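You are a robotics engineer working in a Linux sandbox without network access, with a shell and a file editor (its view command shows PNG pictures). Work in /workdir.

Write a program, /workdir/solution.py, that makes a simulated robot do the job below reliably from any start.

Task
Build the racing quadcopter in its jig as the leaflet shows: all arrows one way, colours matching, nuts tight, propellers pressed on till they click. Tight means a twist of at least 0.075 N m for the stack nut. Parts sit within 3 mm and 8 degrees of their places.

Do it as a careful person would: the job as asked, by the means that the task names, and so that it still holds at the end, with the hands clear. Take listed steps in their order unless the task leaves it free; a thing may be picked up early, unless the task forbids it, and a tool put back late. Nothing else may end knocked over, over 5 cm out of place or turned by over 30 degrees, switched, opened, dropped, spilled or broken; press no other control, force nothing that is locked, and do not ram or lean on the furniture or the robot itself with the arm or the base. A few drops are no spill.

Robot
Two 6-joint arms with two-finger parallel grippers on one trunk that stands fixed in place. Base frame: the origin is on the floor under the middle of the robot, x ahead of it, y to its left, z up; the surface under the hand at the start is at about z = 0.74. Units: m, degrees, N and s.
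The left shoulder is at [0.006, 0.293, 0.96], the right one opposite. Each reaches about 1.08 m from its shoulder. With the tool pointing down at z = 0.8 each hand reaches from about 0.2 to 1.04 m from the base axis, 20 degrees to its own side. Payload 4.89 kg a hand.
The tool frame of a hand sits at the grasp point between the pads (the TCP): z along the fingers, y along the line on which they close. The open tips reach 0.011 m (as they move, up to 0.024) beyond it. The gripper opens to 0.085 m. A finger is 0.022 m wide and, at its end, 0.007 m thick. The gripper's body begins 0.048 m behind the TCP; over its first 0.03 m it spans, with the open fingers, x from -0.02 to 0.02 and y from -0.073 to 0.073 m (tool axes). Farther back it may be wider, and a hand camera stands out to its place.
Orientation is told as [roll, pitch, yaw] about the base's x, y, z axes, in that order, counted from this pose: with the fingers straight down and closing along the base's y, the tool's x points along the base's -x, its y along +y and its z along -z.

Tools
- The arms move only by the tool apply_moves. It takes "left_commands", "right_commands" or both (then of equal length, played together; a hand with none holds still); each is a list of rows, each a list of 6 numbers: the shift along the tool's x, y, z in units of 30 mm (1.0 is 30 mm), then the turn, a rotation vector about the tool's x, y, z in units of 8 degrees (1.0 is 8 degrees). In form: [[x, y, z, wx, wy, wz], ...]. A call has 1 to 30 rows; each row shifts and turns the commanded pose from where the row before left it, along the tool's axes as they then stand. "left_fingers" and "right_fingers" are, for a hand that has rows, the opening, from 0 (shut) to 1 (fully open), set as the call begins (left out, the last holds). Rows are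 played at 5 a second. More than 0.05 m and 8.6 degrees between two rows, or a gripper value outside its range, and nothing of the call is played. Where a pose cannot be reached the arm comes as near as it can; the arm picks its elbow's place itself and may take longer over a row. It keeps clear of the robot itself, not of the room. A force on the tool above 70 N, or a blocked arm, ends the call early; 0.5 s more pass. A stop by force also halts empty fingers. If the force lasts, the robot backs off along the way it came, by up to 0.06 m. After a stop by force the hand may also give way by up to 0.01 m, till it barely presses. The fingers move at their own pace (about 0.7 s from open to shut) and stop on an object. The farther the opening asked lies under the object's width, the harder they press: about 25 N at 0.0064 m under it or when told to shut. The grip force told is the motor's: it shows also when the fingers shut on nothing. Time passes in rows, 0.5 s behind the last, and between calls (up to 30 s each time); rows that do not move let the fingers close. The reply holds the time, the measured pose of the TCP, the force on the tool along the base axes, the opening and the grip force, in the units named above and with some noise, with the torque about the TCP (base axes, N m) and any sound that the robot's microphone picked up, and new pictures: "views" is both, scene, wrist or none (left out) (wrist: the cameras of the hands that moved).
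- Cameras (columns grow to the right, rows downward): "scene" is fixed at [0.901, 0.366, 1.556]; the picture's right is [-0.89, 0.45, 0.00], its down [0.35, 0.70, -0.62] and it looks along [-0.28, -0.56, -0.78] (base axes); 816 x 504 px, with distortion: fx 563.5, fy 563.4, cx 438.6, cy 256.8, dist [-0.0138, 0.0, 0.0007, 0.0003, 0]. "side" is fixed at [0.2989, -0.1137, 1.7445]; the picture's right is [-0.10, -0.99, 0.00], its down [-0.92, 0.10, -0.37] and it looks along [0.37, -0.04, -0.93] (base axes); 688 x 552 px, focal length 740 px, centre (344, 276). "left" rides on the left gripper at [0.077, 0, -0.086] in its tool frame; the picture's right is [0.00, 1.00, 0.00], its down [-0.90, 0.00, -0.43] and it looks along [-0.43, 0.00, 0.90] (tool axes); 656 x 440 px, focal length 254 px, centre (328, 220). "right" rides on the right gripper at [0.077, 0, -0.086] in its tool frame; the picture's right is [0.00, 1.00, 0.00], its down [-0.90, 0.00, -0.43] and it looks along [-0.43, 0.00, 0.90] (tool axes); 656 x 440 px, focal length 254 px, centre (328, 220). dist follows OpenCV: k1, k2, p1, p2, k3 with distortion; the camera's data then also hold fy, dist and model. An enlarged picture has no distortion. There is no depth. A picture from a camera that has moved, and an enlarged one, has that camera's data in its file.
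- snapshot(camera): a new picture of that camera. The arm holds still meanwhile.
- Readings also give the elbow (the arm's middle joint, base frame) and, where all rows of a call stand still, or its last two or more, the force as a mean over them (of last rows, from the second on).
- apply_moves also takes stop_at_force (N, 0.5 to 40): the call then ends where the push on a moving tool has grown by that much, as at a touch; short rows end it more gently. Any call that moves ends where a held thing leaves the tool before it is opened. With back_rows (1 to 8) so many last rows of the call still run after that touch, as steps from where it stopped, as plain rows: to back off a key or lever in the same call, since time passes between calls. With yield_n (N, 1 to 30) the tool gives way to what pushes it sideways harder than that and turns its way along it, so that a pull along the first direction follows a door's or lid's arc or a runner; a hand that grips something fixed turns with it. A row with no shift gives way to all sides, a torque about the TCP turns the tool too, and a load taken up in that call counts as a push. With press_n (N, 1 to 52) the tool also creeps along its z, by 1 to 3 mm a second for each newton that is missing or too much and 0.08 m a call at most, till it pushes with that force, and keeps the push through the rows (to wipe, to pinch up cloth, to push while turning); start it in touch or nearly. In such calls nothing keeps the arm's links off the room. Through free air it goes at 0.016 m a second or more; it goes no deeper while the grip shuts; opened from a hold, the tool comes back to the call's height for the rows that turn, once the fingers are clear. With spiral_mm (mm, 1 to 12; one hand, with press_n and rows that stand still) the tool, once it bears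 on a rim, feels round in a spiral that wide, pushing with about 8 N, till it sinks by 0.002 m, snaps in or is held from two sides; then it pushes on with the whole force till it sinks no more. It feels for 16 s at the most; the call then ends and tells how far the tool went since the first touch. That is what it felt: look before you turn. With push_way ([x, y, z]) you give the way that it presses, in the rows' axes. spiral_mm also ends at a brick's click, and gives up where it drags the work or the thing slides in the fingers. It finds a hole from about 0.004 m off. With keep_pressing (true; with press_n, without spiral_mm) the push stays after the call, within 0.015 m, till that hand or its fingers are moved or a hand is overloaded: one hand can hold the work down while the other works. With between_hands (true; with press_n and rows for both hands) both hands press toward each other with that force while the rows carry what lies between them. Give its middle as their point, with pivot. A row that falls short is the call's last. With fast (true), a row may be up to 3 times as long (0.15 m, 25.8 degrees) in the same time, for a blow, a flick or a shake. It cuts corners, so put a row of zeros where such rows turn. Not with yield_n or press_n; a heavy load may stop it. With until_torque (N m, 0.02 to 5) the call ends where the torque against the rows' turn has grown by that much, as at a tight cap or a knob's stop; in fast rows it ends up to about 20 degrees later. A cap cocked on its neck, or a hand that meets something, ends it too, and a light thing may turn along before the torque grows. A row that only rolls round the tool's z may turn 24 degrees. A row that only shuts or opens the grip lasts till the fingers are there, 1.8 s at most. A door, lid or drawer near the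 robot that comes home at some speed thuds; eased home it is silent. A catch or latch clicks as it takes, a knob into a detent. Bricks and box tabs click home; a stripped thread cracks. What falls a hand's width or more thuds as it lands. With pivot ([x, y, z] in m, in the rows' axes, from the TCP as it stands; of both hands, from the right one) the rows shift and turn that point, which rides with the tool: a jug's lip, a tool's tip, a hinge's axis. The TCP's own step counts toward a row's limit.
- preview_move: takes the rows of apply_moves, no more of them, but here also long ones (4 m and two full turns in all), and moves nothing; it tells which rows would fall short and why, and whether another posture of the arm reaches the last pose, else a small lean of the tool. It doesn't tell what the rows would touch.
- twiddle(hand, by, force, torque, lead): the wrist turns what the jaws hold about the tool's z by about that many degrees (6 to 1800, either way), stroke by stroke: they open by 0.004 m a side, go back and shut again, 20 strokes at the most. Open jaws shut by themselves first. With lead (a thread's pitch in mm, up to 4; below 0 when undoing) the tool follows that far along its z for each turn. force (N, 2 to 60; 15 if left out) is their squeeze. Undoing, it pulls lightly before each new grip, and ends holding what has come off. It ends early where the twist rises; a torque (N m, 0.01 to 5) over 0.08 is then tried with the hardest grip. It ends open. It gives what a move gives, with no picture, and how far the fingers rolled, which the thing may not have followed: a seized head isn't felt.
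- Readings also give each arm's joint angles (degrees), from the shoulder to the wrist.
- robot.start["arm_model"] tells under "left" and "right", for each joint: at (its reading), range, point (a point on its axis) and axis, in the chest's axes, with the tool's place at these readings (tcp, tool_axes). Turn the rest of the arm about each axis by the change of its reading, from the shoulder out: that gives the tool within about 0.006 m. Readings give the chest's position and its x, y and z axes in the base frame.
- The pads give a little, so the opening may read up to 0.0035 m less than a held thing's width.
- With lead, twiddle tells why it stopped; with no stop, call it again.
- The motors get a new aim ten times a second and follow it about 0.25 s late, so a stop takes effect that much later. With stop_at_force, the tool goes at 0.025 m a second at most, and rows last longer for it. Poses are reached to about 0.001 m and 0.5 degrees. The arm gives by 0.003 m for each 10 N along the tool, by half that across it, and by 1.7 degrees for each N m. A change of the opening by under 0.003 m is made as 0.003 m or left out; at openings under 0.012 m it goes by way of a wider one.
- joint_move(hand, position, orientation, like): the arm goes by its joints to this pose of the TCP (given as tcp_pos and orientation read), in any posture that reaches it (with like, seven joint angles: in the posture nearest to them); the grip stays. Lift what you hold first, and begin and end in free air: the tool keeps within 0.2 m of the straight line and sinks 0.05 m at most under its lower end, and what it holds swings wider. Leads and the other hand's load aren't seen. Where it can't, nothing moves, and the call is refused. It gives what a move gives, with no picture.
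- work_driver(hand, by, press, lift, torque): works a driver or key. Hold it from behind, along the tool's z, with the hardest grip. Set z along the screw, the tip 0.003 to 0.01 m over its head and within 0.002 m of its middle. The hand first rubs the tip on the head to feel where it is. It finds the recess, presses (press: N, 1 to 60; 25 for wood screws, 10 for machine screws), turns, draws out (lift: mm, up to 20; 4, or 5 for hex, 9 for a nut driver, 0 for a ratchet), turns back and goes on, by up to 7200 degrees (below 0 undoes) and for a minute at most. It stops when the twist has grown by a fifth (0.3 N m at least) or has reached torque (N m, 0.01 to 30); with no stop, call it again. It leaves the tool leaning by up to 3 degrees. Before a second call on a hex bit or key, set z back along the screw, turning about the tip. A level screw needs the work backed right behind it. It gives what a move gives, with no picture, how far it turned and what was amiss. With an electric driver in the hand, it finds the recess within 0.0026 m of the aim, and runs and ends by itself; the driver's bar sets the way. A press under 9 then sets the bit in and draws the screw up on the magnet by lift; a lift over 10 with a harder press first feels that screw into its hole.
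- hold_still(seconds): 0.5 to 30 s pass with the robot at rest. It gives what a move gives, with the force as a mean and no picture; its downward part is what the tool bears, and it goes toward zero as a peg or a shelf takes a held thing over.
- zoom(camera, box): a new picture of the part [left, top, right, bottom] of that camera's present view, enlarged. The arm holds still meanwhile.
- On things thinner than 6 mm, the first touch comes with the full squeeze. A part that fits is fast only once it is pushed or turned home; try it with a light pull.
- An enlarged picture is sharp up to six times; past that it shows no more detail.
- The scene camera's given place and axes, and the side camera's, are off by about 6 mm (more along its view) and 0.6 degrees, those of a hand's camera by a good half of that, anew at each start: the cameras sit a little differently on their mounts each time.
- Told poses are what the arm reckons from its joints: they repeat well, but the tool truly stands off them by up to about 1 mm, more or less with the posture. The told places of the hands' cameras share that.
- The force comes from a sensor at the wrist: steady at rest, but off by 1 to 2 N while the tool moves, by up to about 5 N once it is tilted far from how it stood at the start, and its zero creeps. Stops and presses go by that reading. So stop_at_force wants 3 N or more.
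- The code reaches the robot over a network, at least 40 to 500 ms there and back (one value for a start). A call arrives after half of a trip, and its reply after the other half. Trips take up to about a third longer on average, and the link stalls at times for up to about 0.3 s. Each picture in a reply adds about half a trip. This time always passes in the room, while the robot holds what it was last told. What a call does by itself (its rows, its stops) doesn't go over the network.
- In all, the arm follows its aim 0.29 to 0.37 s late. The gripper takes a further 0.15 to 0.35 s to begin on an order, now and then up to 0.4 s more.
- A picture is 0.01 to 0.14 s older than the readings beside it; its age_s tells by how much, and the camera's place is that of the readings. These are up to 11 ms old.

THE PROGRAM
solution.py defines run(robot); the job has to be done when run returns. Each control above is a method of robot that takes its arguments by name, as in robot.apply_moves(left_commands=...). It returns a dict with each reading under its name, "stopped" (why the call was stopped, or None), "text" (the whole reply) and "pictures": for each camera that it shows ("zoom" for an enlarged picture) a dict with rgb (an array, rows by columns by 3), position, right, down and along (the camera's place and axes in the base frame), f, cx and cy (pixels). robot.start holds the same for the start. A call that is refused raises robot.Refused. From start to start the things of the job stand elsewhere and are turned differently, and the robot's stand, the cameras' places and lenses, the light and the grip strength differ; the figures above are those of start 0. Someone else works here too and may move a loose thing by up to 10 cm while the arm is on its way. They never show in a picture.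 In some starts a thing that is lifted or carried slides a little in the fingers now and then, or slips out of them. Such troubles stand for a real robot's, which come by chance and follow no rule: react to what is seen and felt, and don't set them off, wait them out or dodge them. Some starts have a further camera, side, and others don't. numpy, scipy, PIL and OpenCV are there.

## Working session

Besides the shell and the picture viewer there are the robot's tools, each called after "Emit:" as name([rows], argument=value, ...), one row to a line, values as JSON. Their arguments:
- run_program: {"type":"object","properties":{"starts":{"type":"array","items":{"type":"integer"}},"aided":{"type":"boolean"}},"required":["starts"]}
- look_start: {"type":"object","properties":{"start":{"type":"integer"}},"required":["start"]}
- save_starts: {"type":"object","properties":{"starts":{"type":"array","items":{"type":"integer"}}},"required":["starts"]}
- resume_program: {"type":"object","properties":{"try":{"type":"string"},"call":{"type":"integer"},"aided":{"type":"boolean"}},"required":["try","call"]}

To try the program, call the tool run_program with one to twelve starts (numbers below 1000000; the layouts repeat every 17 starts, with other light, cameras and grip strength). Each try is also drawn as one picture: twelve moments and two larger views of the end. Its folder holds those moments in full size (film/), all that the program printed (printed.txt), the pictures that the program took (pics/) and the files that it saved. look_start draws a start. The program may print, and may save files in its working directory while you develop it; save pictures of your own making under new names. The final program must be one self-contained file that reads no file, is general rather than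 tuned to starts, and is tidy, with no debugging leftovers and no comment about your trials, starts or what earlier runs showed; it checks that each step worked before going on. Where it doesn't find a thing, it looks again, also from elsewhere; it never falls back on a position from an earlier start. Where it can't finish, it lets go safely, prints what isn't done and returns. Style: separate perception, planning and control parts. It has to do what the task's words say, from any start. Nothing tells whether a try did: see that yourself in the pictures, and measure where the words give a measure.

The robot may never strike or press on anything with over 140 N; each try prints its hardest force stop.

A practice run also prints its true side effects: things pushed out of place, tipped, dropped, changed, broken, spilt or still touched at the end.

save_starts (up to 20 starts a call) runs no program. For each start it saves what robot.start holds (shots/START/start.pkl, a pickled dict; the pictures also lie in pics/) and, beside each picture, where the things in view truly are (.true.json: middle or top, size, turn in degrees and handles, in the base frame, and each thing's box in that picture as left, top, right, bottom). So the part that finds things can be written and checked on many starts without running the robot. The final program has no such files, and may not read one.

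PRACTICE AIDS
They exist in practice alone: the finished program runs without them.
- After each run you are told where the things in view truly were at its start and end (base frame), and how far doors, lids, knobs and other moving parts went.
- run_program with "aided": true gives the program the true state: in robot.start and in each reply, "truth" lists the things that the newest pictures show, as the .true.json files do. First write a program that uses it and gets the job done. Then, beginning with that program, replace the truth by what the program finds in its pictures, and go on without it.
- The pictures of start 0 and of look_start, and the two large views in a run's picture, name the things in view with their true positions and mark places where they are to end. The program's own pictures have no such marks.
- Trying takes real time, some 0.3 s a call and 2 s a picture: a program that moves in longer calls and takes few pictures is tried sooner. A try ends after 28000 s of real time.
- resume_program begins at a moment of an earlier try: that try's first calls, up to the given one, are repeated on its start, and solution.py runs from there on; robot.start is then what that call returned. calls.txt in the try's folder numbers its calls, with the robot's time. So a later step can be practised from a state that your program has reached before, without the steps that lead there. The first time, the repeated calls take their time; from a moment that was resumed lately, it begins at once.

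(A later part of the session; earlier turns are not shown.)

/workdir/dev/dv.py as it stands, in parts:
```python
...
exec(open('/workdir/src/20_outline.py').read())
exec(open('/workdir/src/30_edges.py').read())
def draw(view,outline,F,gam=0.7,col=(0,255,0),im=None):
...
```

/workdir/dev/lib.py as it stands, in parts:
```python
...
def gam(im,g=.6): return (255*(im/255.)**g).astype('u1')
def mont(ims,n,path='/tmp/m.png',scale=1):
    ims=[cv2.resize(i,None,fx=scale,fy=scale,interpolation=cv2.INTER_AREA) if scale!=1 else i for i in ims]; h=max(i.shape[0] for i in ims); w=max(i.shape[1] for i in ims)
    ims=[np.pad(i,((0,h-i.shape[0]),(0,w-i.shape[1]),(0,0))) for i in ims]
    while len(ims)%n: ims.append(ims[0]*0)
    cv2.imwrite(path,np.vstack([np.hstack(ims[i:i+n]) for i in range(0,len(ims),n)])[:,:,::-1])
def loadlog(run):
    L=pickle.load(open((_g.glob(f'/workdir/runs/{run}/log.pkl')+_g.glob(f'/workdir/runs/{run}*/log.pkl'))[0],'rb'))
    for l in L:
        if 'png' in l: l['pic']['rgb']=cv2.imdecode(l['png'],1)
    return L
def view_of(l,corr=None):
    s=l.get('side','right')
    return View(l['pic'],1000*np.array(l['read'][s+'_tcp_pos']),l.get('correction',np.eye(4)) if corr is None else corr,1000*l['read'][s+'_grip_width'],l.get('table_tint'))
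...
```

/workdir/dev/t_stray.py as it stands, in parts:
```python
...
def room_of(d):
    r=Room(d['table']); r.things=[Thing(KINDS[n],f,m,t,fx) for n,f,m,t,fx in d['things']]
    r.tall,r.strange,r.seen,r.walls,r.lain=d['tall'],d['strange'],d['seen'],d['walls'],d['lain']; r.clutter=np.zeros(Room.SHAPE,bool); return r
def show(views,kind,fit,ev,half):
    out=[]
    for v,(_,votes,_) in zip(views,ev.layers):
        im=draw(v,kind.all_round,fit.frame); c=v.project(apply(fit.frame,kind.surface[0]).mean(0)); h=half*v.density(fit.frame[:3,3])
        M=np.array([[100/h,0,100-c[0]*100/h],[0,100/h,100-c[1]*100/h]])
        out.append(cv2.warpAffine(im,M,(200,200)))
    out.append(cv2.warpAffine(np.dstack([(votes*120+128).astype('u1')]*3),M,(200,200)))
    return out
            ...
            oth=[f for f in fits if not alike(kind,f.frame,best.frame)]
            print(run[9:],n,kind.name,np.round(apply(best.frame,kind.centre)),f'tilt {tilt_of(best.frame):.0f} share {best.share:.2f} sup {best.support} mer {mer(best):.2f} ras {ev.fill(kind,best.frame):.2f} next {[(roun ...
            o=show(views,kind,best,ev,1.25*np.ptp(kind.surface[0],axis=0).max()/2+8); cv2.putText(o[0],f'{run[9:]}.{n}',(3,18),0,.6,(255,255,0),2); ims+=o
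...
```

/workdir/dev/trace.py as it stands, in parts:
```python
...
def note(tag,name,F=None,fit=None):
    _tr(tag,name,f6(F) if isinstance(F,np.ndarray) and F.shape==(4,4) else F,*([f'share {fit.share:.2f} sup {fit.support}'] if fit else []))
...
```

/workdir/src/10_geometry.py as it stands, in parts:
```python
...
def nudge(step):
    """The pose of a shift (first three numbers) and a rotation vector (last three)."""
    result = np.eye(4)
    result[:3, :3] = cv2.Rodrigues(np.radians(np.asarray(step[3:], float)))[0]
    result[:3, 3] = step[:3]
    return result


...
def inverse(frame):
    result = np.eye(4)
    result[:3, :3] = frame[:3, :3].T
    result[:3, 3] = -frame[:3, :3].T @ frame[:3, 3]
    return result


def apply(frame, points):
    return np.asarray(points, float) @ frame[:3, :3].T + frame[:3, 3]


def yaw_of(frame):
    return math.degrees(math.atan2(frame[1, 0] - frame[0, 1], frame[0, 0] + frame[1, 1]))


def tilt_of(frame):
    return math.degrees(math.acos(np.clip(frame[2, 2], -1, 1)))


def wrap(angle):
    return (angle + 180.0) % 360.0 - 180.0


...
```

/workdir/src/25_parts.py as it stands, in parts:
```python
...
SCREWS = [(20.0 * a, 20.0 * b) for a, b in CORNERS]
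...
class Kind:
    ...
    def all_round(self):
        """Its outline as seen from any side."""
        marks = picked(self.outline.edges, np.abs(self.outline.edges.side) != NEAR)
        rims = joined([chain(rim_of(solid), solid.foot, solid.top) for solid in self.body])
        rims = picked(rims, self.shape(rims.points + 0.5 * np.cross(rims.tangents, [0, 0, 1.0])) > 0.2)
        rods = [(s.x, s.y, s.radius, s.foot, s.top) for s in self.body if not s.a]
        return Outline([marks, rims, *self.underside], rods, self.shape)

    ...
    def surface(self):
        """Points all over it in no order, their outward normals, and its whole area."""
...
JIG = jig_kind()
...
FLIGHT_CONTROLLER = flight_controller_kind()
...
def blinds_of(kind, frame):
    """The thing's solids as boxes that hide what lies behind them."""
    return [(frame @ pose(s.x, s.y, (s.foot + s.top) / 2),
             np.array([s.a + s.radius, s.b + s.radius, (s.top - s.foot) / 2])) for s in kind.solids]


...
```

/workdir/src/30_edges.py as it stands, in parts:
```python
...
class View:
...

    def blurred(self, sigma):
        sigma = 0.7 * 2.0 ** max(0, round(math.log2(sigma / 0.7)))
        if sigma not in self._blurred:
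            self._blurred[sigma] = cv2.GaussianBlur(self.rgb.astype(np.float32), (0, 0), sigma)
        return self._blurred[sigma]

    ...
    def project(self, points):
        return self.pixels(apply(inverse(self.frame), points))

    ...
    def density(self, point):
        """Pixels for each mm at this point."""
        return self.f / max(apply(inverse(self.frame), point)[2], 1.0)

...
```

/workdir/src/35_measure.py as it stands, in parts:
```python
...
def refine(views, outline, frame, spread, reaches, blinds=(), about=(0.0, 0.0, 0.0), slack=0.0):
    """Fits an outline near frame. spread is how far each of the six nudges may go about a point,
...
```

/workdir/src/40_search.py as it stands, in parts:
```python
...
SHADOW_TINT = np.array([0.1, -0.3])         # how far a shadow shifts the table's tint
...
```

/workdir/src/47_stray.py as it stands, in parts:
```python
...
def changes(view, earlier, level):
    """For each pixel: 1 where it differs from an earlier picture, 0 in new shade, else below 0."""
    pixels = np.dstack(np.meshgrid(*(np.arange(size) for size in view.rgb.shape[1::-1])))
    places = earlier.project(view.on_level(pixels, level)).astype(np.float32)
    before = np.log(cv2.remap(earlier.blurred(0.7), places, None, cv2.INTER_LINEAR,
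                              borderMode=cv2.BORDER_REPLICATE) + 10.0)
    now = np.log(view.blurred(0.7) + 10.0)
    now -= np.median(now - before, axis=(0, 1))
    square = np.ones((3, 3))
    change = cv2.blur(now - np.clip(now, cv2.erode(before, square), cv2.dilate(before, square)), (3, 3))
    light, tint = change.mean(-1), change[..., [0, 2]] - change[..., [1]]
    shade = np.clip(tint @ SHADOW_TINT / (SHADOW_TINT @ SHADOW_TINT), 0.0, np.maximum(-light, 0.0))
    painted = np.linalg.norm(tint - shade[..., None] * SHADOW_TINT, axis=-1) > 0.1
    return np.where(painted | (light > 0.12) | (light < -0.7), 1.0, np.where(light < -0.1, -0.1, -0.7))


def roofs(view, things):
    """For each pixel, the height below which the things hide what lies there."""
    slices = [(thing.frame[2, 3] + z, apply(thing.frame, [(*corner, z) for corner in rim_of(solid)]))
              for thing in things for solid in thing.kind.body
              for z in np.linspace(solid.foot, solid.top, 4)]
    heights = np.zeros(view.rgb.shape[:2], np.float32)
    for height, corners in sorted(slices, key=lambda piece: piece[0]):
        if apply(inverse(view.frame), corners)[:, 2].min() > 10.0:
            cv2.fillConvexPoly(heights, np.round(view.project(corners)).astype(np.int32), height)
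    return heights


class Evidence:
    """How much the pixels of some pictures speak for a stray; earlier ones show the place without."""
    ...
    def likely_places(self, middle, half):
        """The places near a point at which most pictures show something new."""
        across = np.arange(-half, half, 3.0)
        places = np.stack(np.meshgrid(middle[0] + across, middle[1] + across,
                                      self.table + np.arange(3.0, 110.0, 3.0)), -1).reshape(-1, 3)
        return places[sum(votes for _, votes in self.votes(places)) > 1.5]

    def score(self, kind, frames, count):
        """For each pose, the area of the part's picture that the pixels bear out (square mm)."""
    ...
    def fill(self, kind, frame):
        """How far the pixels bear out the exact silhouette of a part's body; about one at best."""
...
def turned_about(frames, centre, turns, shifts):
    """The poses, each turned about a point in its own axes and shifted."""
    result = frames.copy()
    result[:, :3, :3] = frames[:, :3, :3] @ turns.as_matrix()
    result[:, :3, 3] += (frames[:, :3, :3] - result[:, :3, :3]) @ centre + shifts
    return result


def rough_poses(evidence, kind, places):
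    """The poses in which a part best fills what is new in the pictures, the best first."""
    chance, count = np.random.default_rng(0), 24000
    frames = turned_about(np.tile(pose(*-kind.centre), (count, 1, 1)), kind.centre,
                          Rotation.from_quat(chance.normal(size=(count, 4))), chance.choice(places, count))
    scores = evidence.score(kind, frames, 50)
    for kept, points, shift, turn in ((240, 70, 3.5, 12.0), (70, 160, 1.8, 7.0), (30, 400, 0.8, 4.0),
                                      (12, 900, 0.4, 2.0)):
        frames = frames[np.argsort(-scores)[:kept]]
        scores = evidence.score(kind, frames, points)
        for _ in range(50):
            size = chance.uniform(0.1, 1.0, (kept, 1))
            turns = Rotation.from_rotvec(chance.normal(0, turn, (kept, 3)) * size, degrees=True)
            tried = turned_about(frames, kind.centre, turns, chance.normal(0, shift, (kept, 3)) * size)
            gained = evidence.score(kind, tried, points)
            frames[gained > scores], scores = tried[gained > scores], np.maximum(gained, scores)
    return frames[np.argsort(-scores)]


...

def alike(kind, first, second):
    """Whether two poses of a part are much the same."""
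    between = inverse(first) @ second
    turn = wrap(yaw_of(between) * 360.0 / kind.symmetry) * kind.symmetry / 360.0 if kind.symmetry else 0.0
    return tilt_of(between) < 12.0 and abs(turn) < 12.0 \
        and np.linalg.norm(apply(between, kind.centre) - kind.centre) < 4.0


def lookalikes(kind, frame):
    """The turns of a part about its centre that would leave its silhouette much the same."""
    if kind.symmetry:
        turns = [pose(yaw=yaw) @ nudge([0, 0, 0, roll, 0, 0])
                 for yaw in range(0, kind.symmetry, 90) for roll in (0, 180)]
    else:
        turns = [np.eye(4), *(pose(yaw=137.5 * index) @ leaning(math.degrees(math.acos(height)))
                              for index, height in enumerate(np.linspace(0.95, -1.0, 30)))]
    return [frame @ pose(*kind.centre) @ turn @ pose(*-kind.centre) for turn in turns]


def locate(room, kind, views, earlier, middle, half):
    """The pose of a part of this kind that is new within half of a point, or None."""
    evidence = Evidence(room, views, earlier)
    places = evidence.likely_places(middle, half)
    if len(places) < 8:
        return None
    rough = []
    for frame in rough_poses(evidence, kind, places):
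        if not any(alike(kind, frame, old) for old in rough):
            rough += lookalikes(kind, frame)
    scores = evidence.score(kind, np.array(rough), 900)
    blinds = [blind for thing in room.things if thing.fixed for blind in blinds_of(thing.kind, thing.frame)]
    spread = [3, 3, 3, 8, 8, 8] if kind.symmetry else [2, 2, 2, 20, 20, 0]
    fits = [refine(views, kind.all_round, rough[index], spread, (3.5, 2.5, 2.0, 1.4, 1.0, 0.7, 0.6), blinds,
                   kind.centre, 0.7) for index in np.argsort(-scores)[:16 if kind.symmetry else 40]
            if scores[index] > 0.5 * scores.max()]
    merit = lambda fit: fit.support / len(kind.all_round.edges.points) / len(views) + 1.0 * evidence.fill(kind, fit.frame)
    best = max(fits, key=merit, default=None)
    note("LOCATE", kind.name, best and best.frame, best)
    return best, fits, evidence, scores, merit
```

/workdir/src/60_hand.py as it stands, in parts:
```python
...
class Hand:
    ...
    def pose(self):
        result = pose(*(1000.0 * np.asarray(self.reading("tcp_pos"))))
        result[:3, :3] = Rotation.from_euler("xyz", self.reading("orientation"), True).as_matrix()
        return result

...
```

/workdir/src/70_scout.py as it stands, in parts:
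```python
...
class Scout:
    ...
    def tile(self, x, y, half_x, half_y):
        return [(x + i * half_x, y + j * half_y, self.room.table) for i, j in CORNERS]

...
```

View /tmp/m.png

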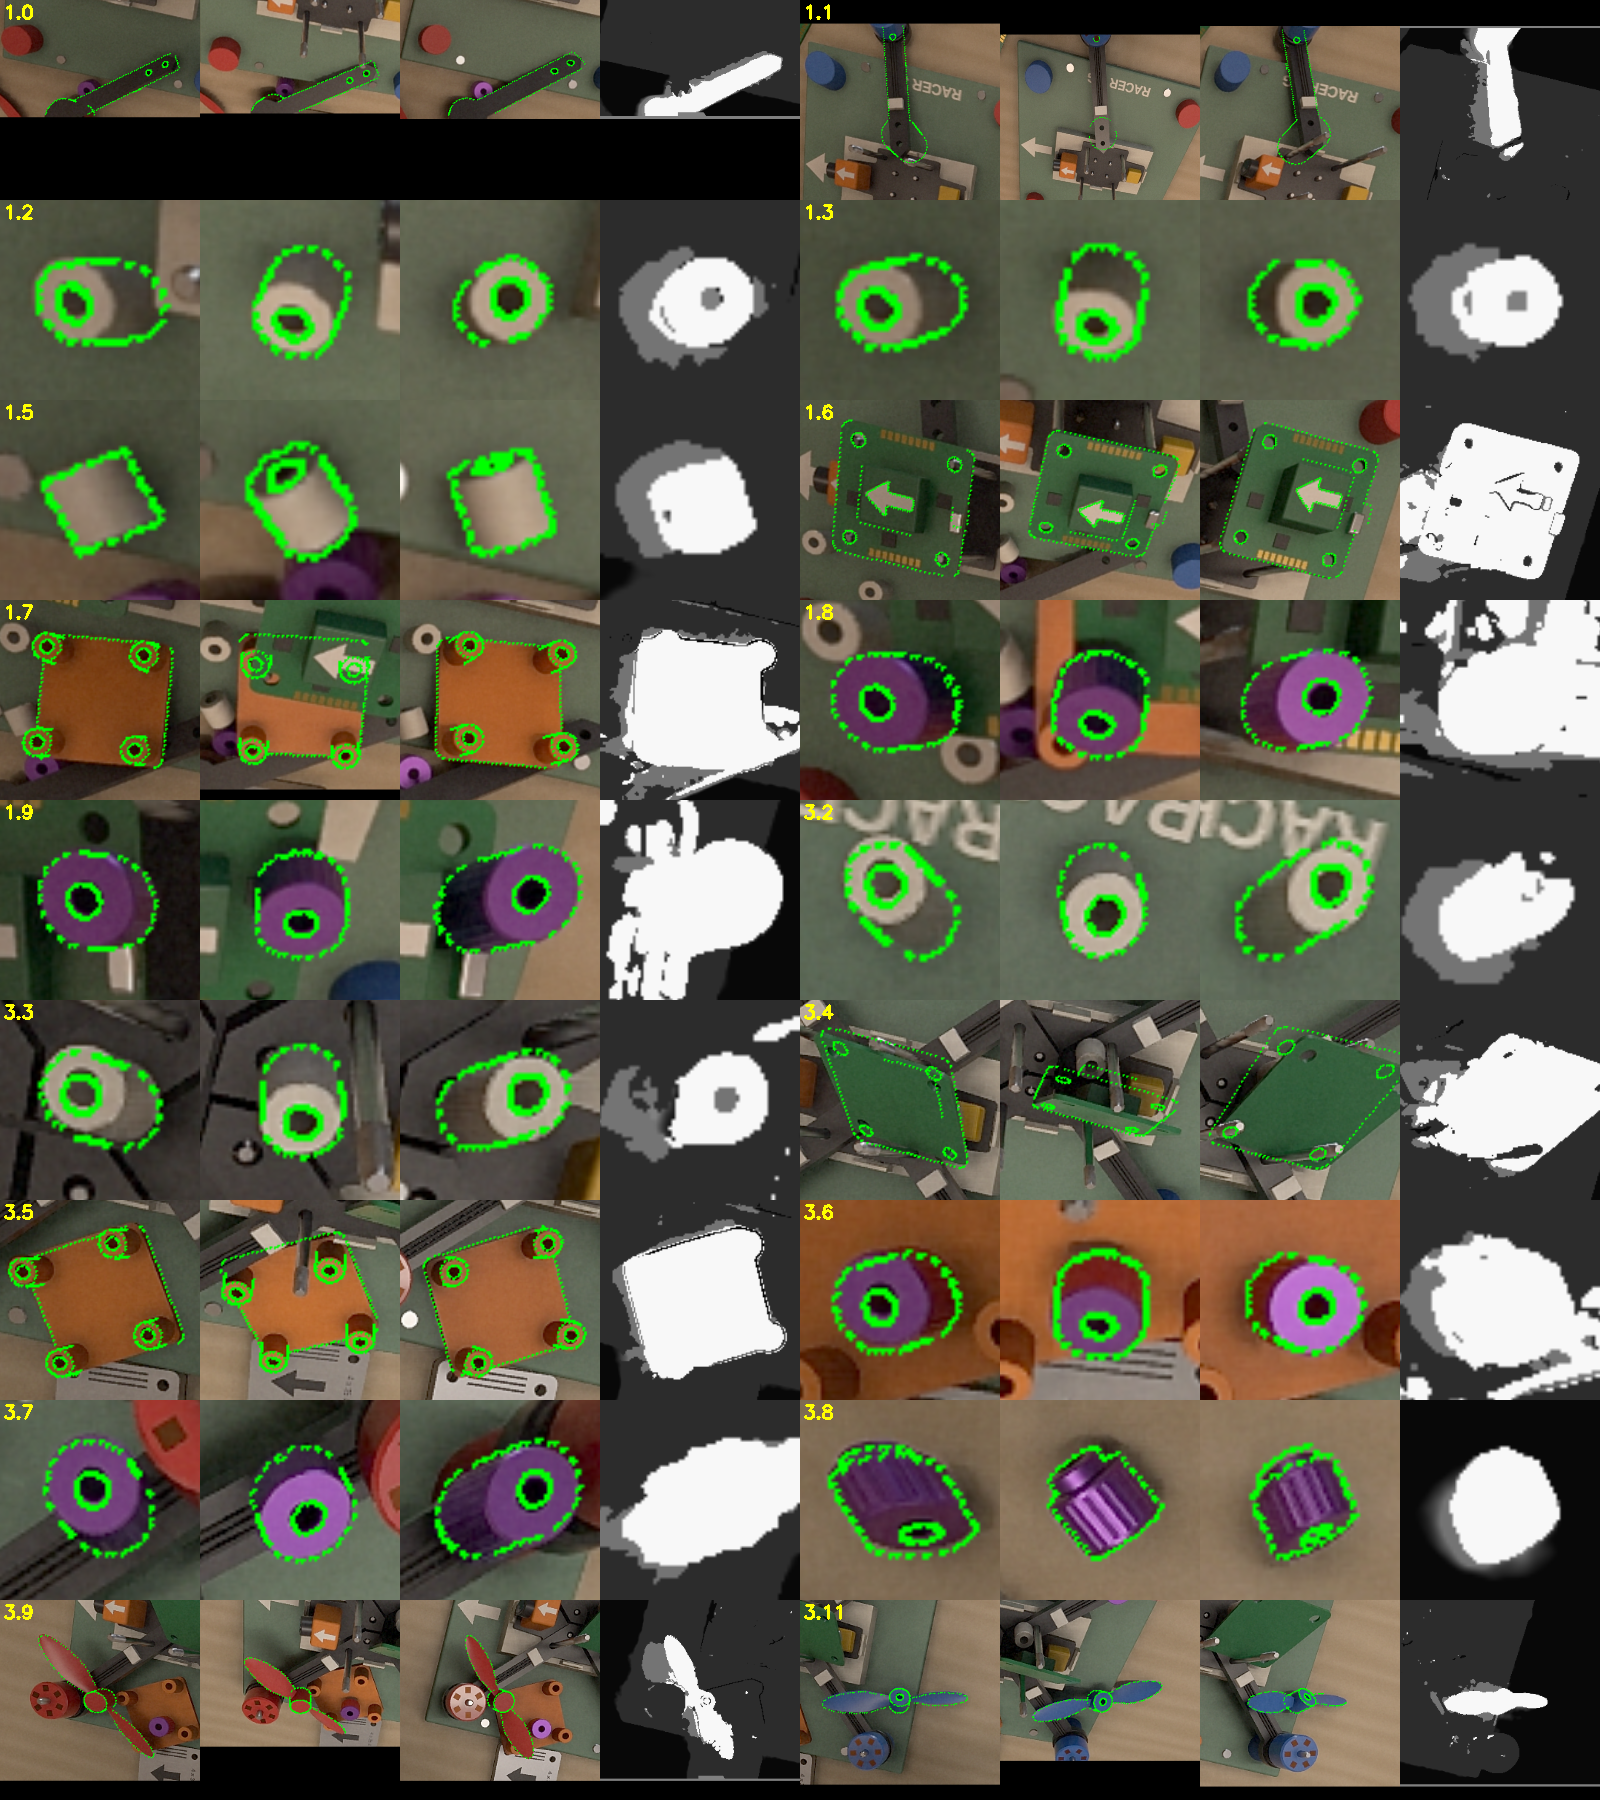

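```bash
cd /workdir; python3 - <<'E'
p='src/47_stray.py'; s=open(p).read()
a=s.index("    painted = np.linalg.norm"); b=s.index("def roofs")
s=s[:a]+'''    painted = np.linalg.norm(tint - shade[..., None] * SHADOW_TINT, axis=-1)
    return np.maximum(np.interp(painted - 0.2 * np.maximum(-light, 0.0), (0.05, 0.16), (-0.7, 1.0)),
                      np.interp(light, (-1.2, -0.6, -0.15, -0.08, 0.08, 0.16), (0.4, 0, -0.1, -0.7, -0.7, 1)))


'''+s[b:]
a=s.index("def rough_poses"); b=s.index("def lookalikes")
s=s[:a]+'''def distinct(kind, frames, count):
    """The first so many of the poses that are not much the same as one before them."""
    points = kind.surface[0]
    axes = np.sqrt(3.0) * np.diag(points.std(0))
    ends = axes @ frames[:, :3, :3].transpose(0, 2, 1)
    spans = np.einsum("nki,nkj->nij", ends, ends).reshape(-1, 9) / axes.max()
    marks = np.hstack([frames[:, :3, :3] @ points.mean(0) + frames[:, :3, 3], spans])
    chosen, free = [], np.ones(len(frames), bool)
    while free.any() and len(chosen) < count:
        chosen.append(free.argmax())
        free &= np.linalg.norm(marks - marks[chosen[-1]], axis=1) > 2.0 + 0.2 * axes.max()
    return frames[chosen]


def rough_poses(evidence, kind, places):
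    """The poses in which a part best fills what is new in the pictures, the best first."""
    chance, count = np.random.default_rng(0), 30000
    frames = turned_about(np.tile(pose(*-kind.centre), (count, 1, 1)), kind.centre,
                          Rotation.from_quat(chance.normal(size=(count, 4))), chance.choice(places, count))
    scores = evidence.score(kind, frames, 50)
    for kept, points, shift, turn in ((300, 70, 3.5, 12.0), (70, 200, 1.8, 7.0), (24, 600, 0.8, 3.5)):
        frames = distinct(kind, frames[np.argsort(-scores)[:3000]], kept)
        scores = evidence.score(kind, frames, points)
        for _ in range(60):
            size = chance.uniform(0.1, 1.0, (len(frames), 3))
            turns = Rotation.from_rotvec(chance.normal(0, turn * size), degrees=True)
            tried = turned_about(frames, kind.centre, turns, chance.normal(0, shift * size))
            gained = evidence.score(kind, tried, points)
            frames[gained > scores], scores = tried[gained > scores], np.maximum(gained, scores)
    good = np.argsort(-scores)[:np.sum(scores > 0.6 * scores.max())]
    return distinct(kind, frames[good], 5 if kind.symmetry else 2)


'''+s[b:]
a=s.index("    rough = []"); b=s.index("    merit = lambda")
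s=s[:a]+'''    rough = [other for frame in rough_poses(evidence, kind, places) for other in lookalikes(kind, frame)]
    if not rough: return None
    scores = evidence.score(kind, np.array(rough), 900)
    blinds = [blind for thing in room.things if thing.fixed for blind in blinds_of(thing.kind, thing.frame)]
    spread = [3, 3, 3, 8, 8, 8] if kind.symmetry else [2, 2, 2, 20, 20, 0]
    fits = [refine(views, kind.all_round, frame, spread, (3.5, 2.5, 2.0, 1.4, 1.0, 0.7, 0.6), blinds,
                   kind.centre, 0.7) for frame, score in zip(rough, scores) if score > 0.5 * scores.max()]
'''+s[b:]
open(p,'w').write(s)
p='dev/t_stray.py'; s=open(p).read()
s=s.replace("def show(",'''def alike(kind, first, second):
    between = inverse(first) @ second
    turn = wrap(yaw_of(between) * 360.0 / kind.symmetry) * kind.symmetry / 360.0 if kind.symmetry else 0.0
    return tilt_of(between) < 12.0 and abs(turn) < 12.0 and np.linalg.norm(apply(between, kind.centre) - kind.centre) < 4.0
def show(''').replace(" fill {ev.score(kind,best.frame[None],900)[0]/kind.surface[2]*4:.2f} best {sc.max()/kind.surface[2]*4:.2f}"," fill {ev.score(kind,best.frame[None],900)[0]/kind.surface[2]*4:.2f}")
open(p,'w').write(s)
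E
python3 dev/t_stray.py 022_start14,022_start15 > /tmp/o1 & python3 dev/t_stray.py 022_start1,022_start3 > /tmp/o2; wait; cat /tmp/o1 /tmp/o2
```

```text
14 0 stack nut [ 483. -172.  747.] tilt 90 share 0.88 sup 215 mer 1.40 ras 1.03 next [(1.03, 88), (1.03, 126)] fill 0.89 4.1s
14 1 spacer sleeve [ 595. -443.  747.] tilt 90 share 0.98 sup 190 mer 1.26 ras 0.76 next [(1.22, 89), (1.22, 89)] fill 0.74 3.4s
14 2 speed controller [557.  24. 768.] tilt 90 share 0.92 sup 660 mer 0.71 ras 0.29 next [(0.61, 90), (0.57, 90)] fill 0.22 4.7s
14 3 top plate [555.   3. 749.] tilt 180 share 0.97 sup 1135 mer 2.00 ras 1.42 next [(1.99, 180), (1.99, 180)] fill 1.40 8.1s
14 4 flight controller [ 712. -391.  750.] tilt 180 share 1.00 sup 571 mer 2.07 ras 1.70 next [(2.07, 180), (2.07, 180)] fill 1.55 6.7s
14 5 stack nut [698. 187. 749.] tilt 84 share 0.76 sup 105 mer 1.17 ras 0.99 next [(1.0, 137), (1.0, 10)] fill 0.87 4.0s
14 6 stack nut [692. 187. 748.] tilt 179 share 0.96 sup 354 mer 1.72 ras 1.12 next [(1.13, 15), (1.1, 166)] fill 1.06 4.1s
14 7 blue propeller [ 647. -366.  747.] tilt 180 share 0.99 sup 731 mer 1.09 ras 0.34 next [(0.95, 0), (-0.15, 12)] fill 1.41 3.4s
14 8 stack nut [ 522. -350.  747.] tilt 169 share 0.61 sup 14 mer 1.16 ras 1.13 next [(1.1, 14), (1.06, 163)] fill 1.06 4.2s
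15 0 stack nut [522. -46. 747.] tilt 90 share 0.82 sup 194 mer 1.40 ras 1.07 next [(1.14, 161), (1.11, 157)] fill 0.94 3.8s
15 1 spacer sleeve [456. -17. 747.] tilt 90 share 0.97 sup 210 mer 1.39 ras 0.85 next [(1.39, 90), (1.39, 90)] fill 0.79 3.5s
1 0 red motor arm [ 833. -248.  773.] tilt 16 share 0.63 sup 55 mer 0.47 ras 0.44 next [(0.35, 147), (0.26, 166)] fill 0.43 3.7s
1 1 blue motor arm [ 669. -181.  758.] tilt 165 share 0.56 sup -37 mer 0.52 ras 0.54 next [(0.44, 172), (0.28, 88)] fill 0.40 4.1s
1 2 spacer sleeve [ 730. -256.  755.] tilt 6 share 0.93 sup 202 mer 1.37 ras 0.85 next [(1.37, 174), (1.36, 179)] fill 0.76 4.0s
1 3 spacer sleeve [ 767. -233.  755.] tilt 178 share 0.93 sup 213 mer 1.31 ras 0.75 next [(1.29, 2), (1.28, 2)] fill 0.68 4.2s
022_start1 4 spacer sleeve none
1 5 spacer sleeve [ 793. -233.  756.] tilt 92 share 0.96 sup 206 mer 1.38 ras 0.84 next [(1.37, 88), (1.37, 87)] fill 0.82 6.1s
1 6 flight controller [ 713. -179.  815.] tilt 0 share 0.87 sup 555 mer 1.82 ras 1.45 next [(1.76, 180), (1.76, 180)] fill 1.32 7.6s
1 7 top plate [ 782. -196.  764.] tilt 165 share 0.87 sup 796 mer 1.44 ras 1.04 next [(1.44, 165), (1.44, 165)] fill 1.10 9.7s
1 8 stack nut [ 741. -204.  823.] tilt 4 share 0.90 sup 217 mer 1.57 ras 1.20 next [(1.26, 98), (1.22, 172)] fill 1.06 8.0s
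1 9 stack nut [ 718. -153.  823.] tilt 3 share 0.83 sup 165 mer 1.50 ras 1.22 next [(1.28, 97), (1.26, 103)] fill 1.04 4.6s
022_start1 10 stack nut none
022_start3 0 spacer sleeve none
022_start3 1 spacer sleeve none
3 2 spacer sleeve [ 599. -145.  756.] tilt 1 share 0.94 sup 218 mer 1.29 ras 0.73 next [(1.27, 179), (1.22, 173)] fill 0.63 4.7s
3 3 spacer sleeve [ 661. -167.  777.] tilt 178 share 0.98 sup 247 mer 1.37 ras 0.73 next [(1.36, 1), (1.36, 1)] fill 0.63 4.7s
3 4 flight controller [ 667. -160.  786.] tilt 136 share 0.53 sup -95 mer 0.82 ras 0.88 next [(0.81, 135), (0.81, 135)] fill 0.81 8.7s
3 5 top plate [ 734. -212.  757.] tilt 180 share 0.98 sup 1122 mer 1.84 ras 1.27 next [(1.84, 180), (1.84, 180)] fill 1.30 11.4s
3 6 stack nut [ 745. -209.  759.] tilt 3 share 1.00 sup 285 mer 1.62 ras 1.14 next [(1.19, 99), (1.15, 30)] fill 1.05 5.1s
3 7 stack nut [ 618. -111.  777.] tilt 4 share 0.93 sup 227 mer 1.62 ras 1.24 next [(1.21, 91), (1.19, 77)] fill 1.01 5.5s
3 8 stack nut [ 610. -323.  748.] tilt 91 share 0.91 sup 219 mer 1.54 ras 1.17 next [(1.35, 78), (1.31, 130)] fill 0.92 5.3s
3 9 red propeller [ 722. -246.  775.] tilt 11 share 0.98 sup 551 mer 0.90 ras 0.33 next [(0.68, 169), (0.03, 41)] fill 1.18 3.8s
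022_start3 10 blue propeller none
3 11 blue propeller [ 720. -103.  760.] tilt 145 share 0.99 sup 708 mer 1.07 ras 0.34 next [(0.91, 35), (0.01, 28)] fill 1.25 3.7s
```

```bash
cd /workdir; cat > /tmp/a.py <<'E'
__name__='x'; exec(open('/workdir/dev/t_stray.py').read())
ims=[]
run,n='022_start3',4
L=loadlog(run); c=pickle.load(open(f'/workdir/runs/{run}/cases.pkl','rb'))[n]
views=[view_of(L[i]) for i in c['pics'][:3]]; ref=[view_of(L[i]) for i in c['ref']]; room=room_of(c['room']); ev=Evidence(room,views,ref)
m=np.array([666,-160,786.])
def cr(v,im):
    c=v.project(m); h=55*v.density(m); return cv2.warpAffine(im,np.array([[170/h,0,170-c[0]*170/h],[0,170/h,170-c[1]*170/h]]),(340,340))
for v,r,l in zip(views,ref,ev.layers): ims+=[cr(r,gam(r.rgb,.6)),cr(v,gam(v.rgb,.6)),cr(v,np.dstack([(l[1]*120+128).astype('u1')]*3)),cr(v,np.dstack([np.clip((l[2]-740)*3,0,255).astype('u1')]*3))]
mont(ims,4)
E
python3 /tmp/a.py
```

```text
(no output)
```

View /tmp/m.png

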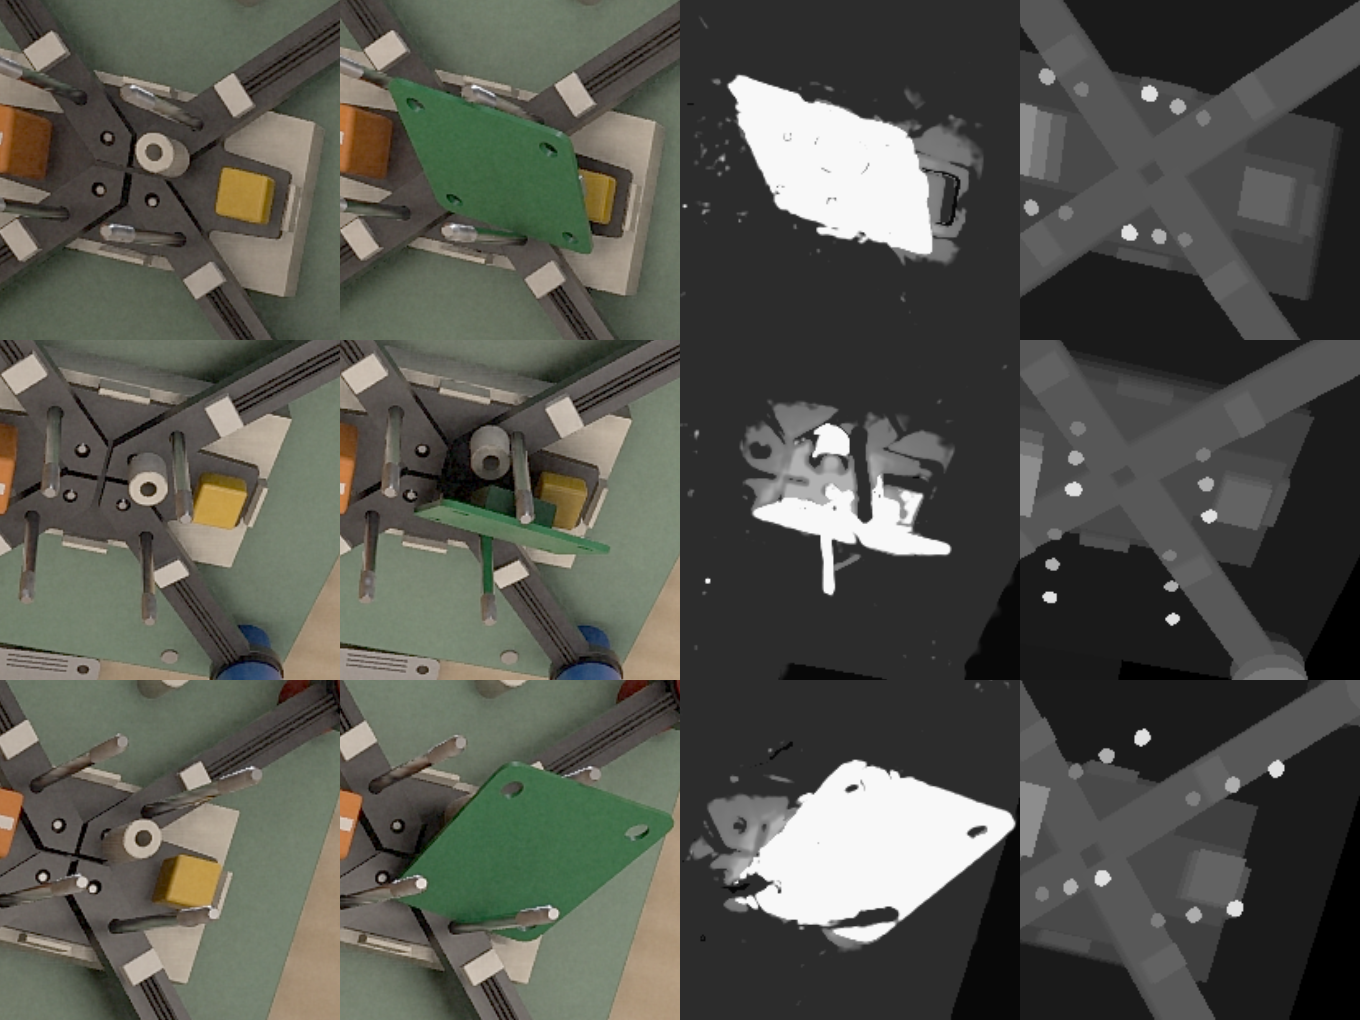

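```bash
cd /workdir; cat >> /tmp/a.py <<'E'
from scipy.optimize import least_squares
def unc(v,p):
    c=v.project(m); h=55*v.density(m); return (np.array(p,float)-170)*h/170+c
k=FLIGHT_CONTROLLER
obs=[(0,(415-340,104),0),(0,(549-340,150),1),(0,(569-340,237),2),(0,(455-340,199),3),(2,(512-340,790-680),0),(2,(637-340,832-680),1)]
best=None
for s in range(40):
  for order in ([0,1,2,3],[3,2,1,0]):
    F0=pose(*m)@nudge([0,0,0,*Rotation.random(random_state=s).as_rotvec(degrees=True)])
    r=least_squares(lambda x:np.concatenate([views[i].project(apply(F0@nudge(x),[*SCREWS[order[j]],0]))-unc(views[i],p) for i,p,j in obs]),np.zeros(6))
    F=F0@nudge(r.x)
    if F[2,2]<0 and (best is None or r.cost<best[0]): best=(r.cost,F)
F=best[1]; print(best[0],apply(F,k.centre),tilt_of(F),ev.score(k,F[None],1600),ev.fill(k,F))
fit=refine(views,k.all_round,F,[3,3,3,8,8,8],(3.5,2.5,2,1.4,1,.7,.6),(),k.centre,.7); print(fit.share,fit.support,tilt_of(fit.frame))
J=[t for t in room.things if t.kind is JIG][0]
R=rough_poses(ev,k,ev.likely_places(J.middle,150))
for f in R: print(apply(f,k.centre),round(tilt_of(f)),ev.score(k,f[None],1600),round(ev.fill(k,f),2))
E
python3 /tmp/a.py
```

```text
11.24542802997136 [ 668.36 -160.82  791.25] 126.8360588616473 [1519.99] 0.8868243297663642
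0.8474870017331022 357 128.77811639906272
[ 667.44 -159.13  786.3 ] 45 [1486.64] 0.87
[ 668.18 -161.84  781.11] 34 [1412.91] 0.78
[ 669.29 -157.16  776.75] 29 [1336.06] 0.73
[ 664.46 -157.33  786.31] 32 [1376.29] 0.74
[ 663.67 -162.63  787.95] 40 [1301.05] 0.72
```

```bash
cd /workdir; python3 - <<'E'
p='src/30_edges.py'; s=open(p).read()
s=s.replace('''    def blurred(self, sigma):''','''    def repainted(self, greys):
        """The same view with another picture in it."""
        view = copy.copy(self)
        view.rgb, view._blurred, view._fields = np.dstack([greys] * 3), {}, {}
        return view

    def blurred(self, sigma):''',1)
open(p,'w').write(s)
p='src/47_stray.py'; s=open(p).read()
s=s.replace("(-1.2, -0.6, -0.15, -0.08, 0.08, 0.16), (0.4, 0, -0.1, -0.7, -0.7, 1)","(-1.0, -0.5, -0.15, -0.08, 0.08, 0.16), (0.6, 0, -0.1, -0.7, -0.7, 1)")
s=s.replace("np.linspace(0.95, -1.0, 30)","np.linspace(0.95, -1.0, 24)")
a=s.index("def locate(")
s=s[:a]+'''def locate(room, kind, views, earlier, middle, half):
    """The pose of a part of this kind that is new within half of a point, or None."""
    evidence = Evidence(room, views, earlier)
    places = evidence.likely_places(middle, half)
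    if len(places) < 8:
        return None
    blinds = [blind for thing in room.things if thing.fixed for blind in blinds_of(thing.kind, thing.frame)]
    masks = [view.repainted(100.0 + 100.0 * np.maximum(votes, 0.0) ** 2) for view, votes, _ in evidence.layers]
    spread = [4, 4, 4, 10, 10, 10] if kind.symmetry else [2, 2, 2, 20, 20, 0]

    def fitted(pictures, frame, reaches):
        return refine(pictures, kind.all_round, frame, spread, reaches, blinds, kind.centre, 0.7)

    def merit(fit):
        return fit.support / len(kind.all_round.edges.points) / len(views) + evidence.fill(kind, fit.frame)

    rough = [other for frame in rough_poses(evidence, kind, places) for other in lookalikes(kind, frame)]
    if not rough: return None
    scores = evidence.score(kind, np.array(rough), 900)
    rough = [frame for frame, score in zip(rough, scores) if score > 0.5 * scores.max()]
    if kind.symmetry:
        rough = [fitted(masks, frame, (8.0, 6.0, 4.0, 3.0)).frame for frame in rough]
    fits = [fitted(views, frame, (3.5, 2.5, 2.0, 1.4, 1.0, 0.6)) for frame in rough]
    for count in (10, 4):
        fits = sorted(fits, key=merit)[-count:]
        fits += [fitted(views, fit.frame, (3.0, 2.0, 1.4, 1.0, 0.7, 0.6)) for fit in fits]
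    best = max(fits, key=merit, default=None)
    note("LOCATE", kind.name, best and best.frame, best)
    return best, fits, evidence, scores, merit
'''
open(p,'w').write(s)
E
python3 dev/t_stray.py 022_start14,022_start15 > /tmp/o1 & python3 dev/t_stray.py 022_start1,022_start3 > /tmp/o2; wait; cat /tmp/o1 /tmp/o2 | grep -v none
```

```text
14 0 stack nut [ 483. -172.  747.] tilt 90 share 0.88 sup 221 mer 1.41 ras 1.03 next [(1.04, 88), (1.03, 161)] fill 0.87 4.6s
14 1 spacer sleeve [ 595. -443.  748.] tilt 89 share 0.96 sup 178 mer 1.22 ras 0.76 next [(1.21, 91), (1.21, 91)] fill 0.72 4.2s
14 2 speed controller [557.  24. 768.] tilt 90 share 0.92 sup 660 mer 0.71 ras 0.29 next [] fill 0.22 7.9s
14 3 top plate [555.   3. 749.] tilt 180 share 0.97 sup 1133 mer 1.99 ras 1.42 next [(1.99, 180), (1.99, 180)] fill 1.40 12.7s
14 4 flight controller [ 712. -391.  750.] tilt 180 share 1.00 sup 569 mer 2.07 ras 1.70 next [] fill 1.52 8.8s
14 5 stack nut [699. 187. 748.] tilt 92 share 0.90 sup 192 mer 1.34 ras 1.02 next [(1.01, 9), (1.01, 9)] fill 0.88 3.8s
14 6 stack nut [691. 187. 748.] tilt 15 share 0.69 sup 62 mer 1.12 ras 1.02 next [] fill 0.96 4.2s
14 7 blue propeller [ 647. -366.  747.] tilt 180 share 0.99 sup 729 mer 1.09 ras 0.34 next [(0.95, 0), (0.95, 0)] fill 1.41 4.2s
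14 8 stack nut [ 521. -350.  748.] tilt 180 share 0.96 sup 354 mer 1.74 ras 1.13 next [(1.18, 3), (1.17, 3)] fill 1.07 4.1s
15 0 stack nut [522. -46. 747.] tilt 90 share 0.79 sup 172 mer 1.35 ras 1.06 next [(1.13, 18), (1.12, 17)] fill 0.87 4.1s
15 1 spacer sleeve [456. -17. 747.] tilt 90 share 0.98 sup 220 mer 1.42 ras 0.84 next [(1.41, 90), (1.41, 90)] fill 0.80 3.6s
1 0 red motor arm [ 837. -243.  756.] tilt 160 share 0.69 sup 113 mer 0.68 ras 0.61 next [(0.6, 164), (0.54, 160)] fill 0.51 5.9s
1 1 blue motor arm [ 677. -181.  754.] tilt 170 share 0.61 sup 15 mer 0.72 ras 0.71 next [(0.7, 170), (0.7, 170)] fill 0.43 5.6s
1 2 spacer sleeve [ 730. -256.  755.] tilt 6 share 0.95 sup 212 mer 1.40 ras 0.85 next [(1.39, 174), (1.39, 174)] fill 0.75 4.7s
1 3 spacer sleeve [ 767. -233.  755.] tilt 3 share 0.95 sup 212 mer 1.31 ras 0.76 next [(1.3, 177), (1.3, 177)] fill 0.70 4.3s
1 5 spacer sleeve [ 793. -233.  755.] tilt 88 share 0.96 sup 203 mer 1.38 ras 0.85 next [(1.38, 92), (1.38, 92)] fill 0.87 5.7s
1 6 flight controller [ 713. -179.  815.] tilt 0 share 0.87 sup 558 mer 1.82 ras 1.46 next [] fill 1.32 10.9s
1 7 top plate [ 782. -196.  764.] tilt 165 share 0.87 sup 795 mer 1.44 ras 1.04 next [(1.44, 165), (1.44, 165)] fill 1.10 15.2s
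1 8 stack nut [ 741. -204.  823.] tilt 4 share 0.91 sup 222 mer 1.59 ras 1.21 next [] fill 1.07 7.1s
1 9 stack nut [ 718. -153.  823.] tilt 6 share 0.84 sup 169 mer 1.52 ras 1.23 next [] fill 1.05 4.5s
3 2 spacer sleeve [ 599. -145.  756.] tilt 1 share 0.95 sup 221 mer 1.31 ras 0.73 next [(1.3, 179), (1.3, 179)] fill 0.61 5.1s
3 3 spacer sleeve [ 661. -167.  777.] tilt 178 share 0.98 sup 245 mer 1.37 ras 0.73 next [(1.36, 1), (1.36, 1)] fill 0.64 5.0s
3 4 flight controller [ 669. -159.  790.] tilt 134 share 0.62 sup 31 mer 0.94 ras 0.92 next [(0.87, 140), (0.87, 140)] fill 0.87 13.4s
3 5 top plate [ 734. -212.  757.] tilt 180 share 0.98 sup 1109 mer 1.83 ras 1.27 next [(1.83, 180), (1.83, 180)] fill 1.30 17.3s
3 6 stack nut [ 745. -209.  759.] tilt 3 share 1.00 sup 285 mer 1.63 ras 1.15 next [] fill 1.05 7.4s
3 7 stack nut [ 618. -111.  776.] tilt 1 share 0.95 sup 238 mer 1.64 ras 1.24 next [] fill 1.01 5.4s
3 8 stack nut [ 610. -323.  748.] tilt 92 share 0.91 sup 219 mer 1.54 ras 1.17 next [(1.33, 79), (1.32, 78)] fill 0.92 5.1s
3 9 red propeller [ 722. -247.  775.] tilt 11 share 0.99 sup 556 mer 0.90 ras 0.33 next [] fill 1.23 6.3s
3 11 blue propeller [ 720. -103.  760.] tilt 145 share 0.99 sup 708 mer 1.07 ras 0.34 next [(0.92, 35), (0.92, 35)] fill 1.25 4.4s
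```

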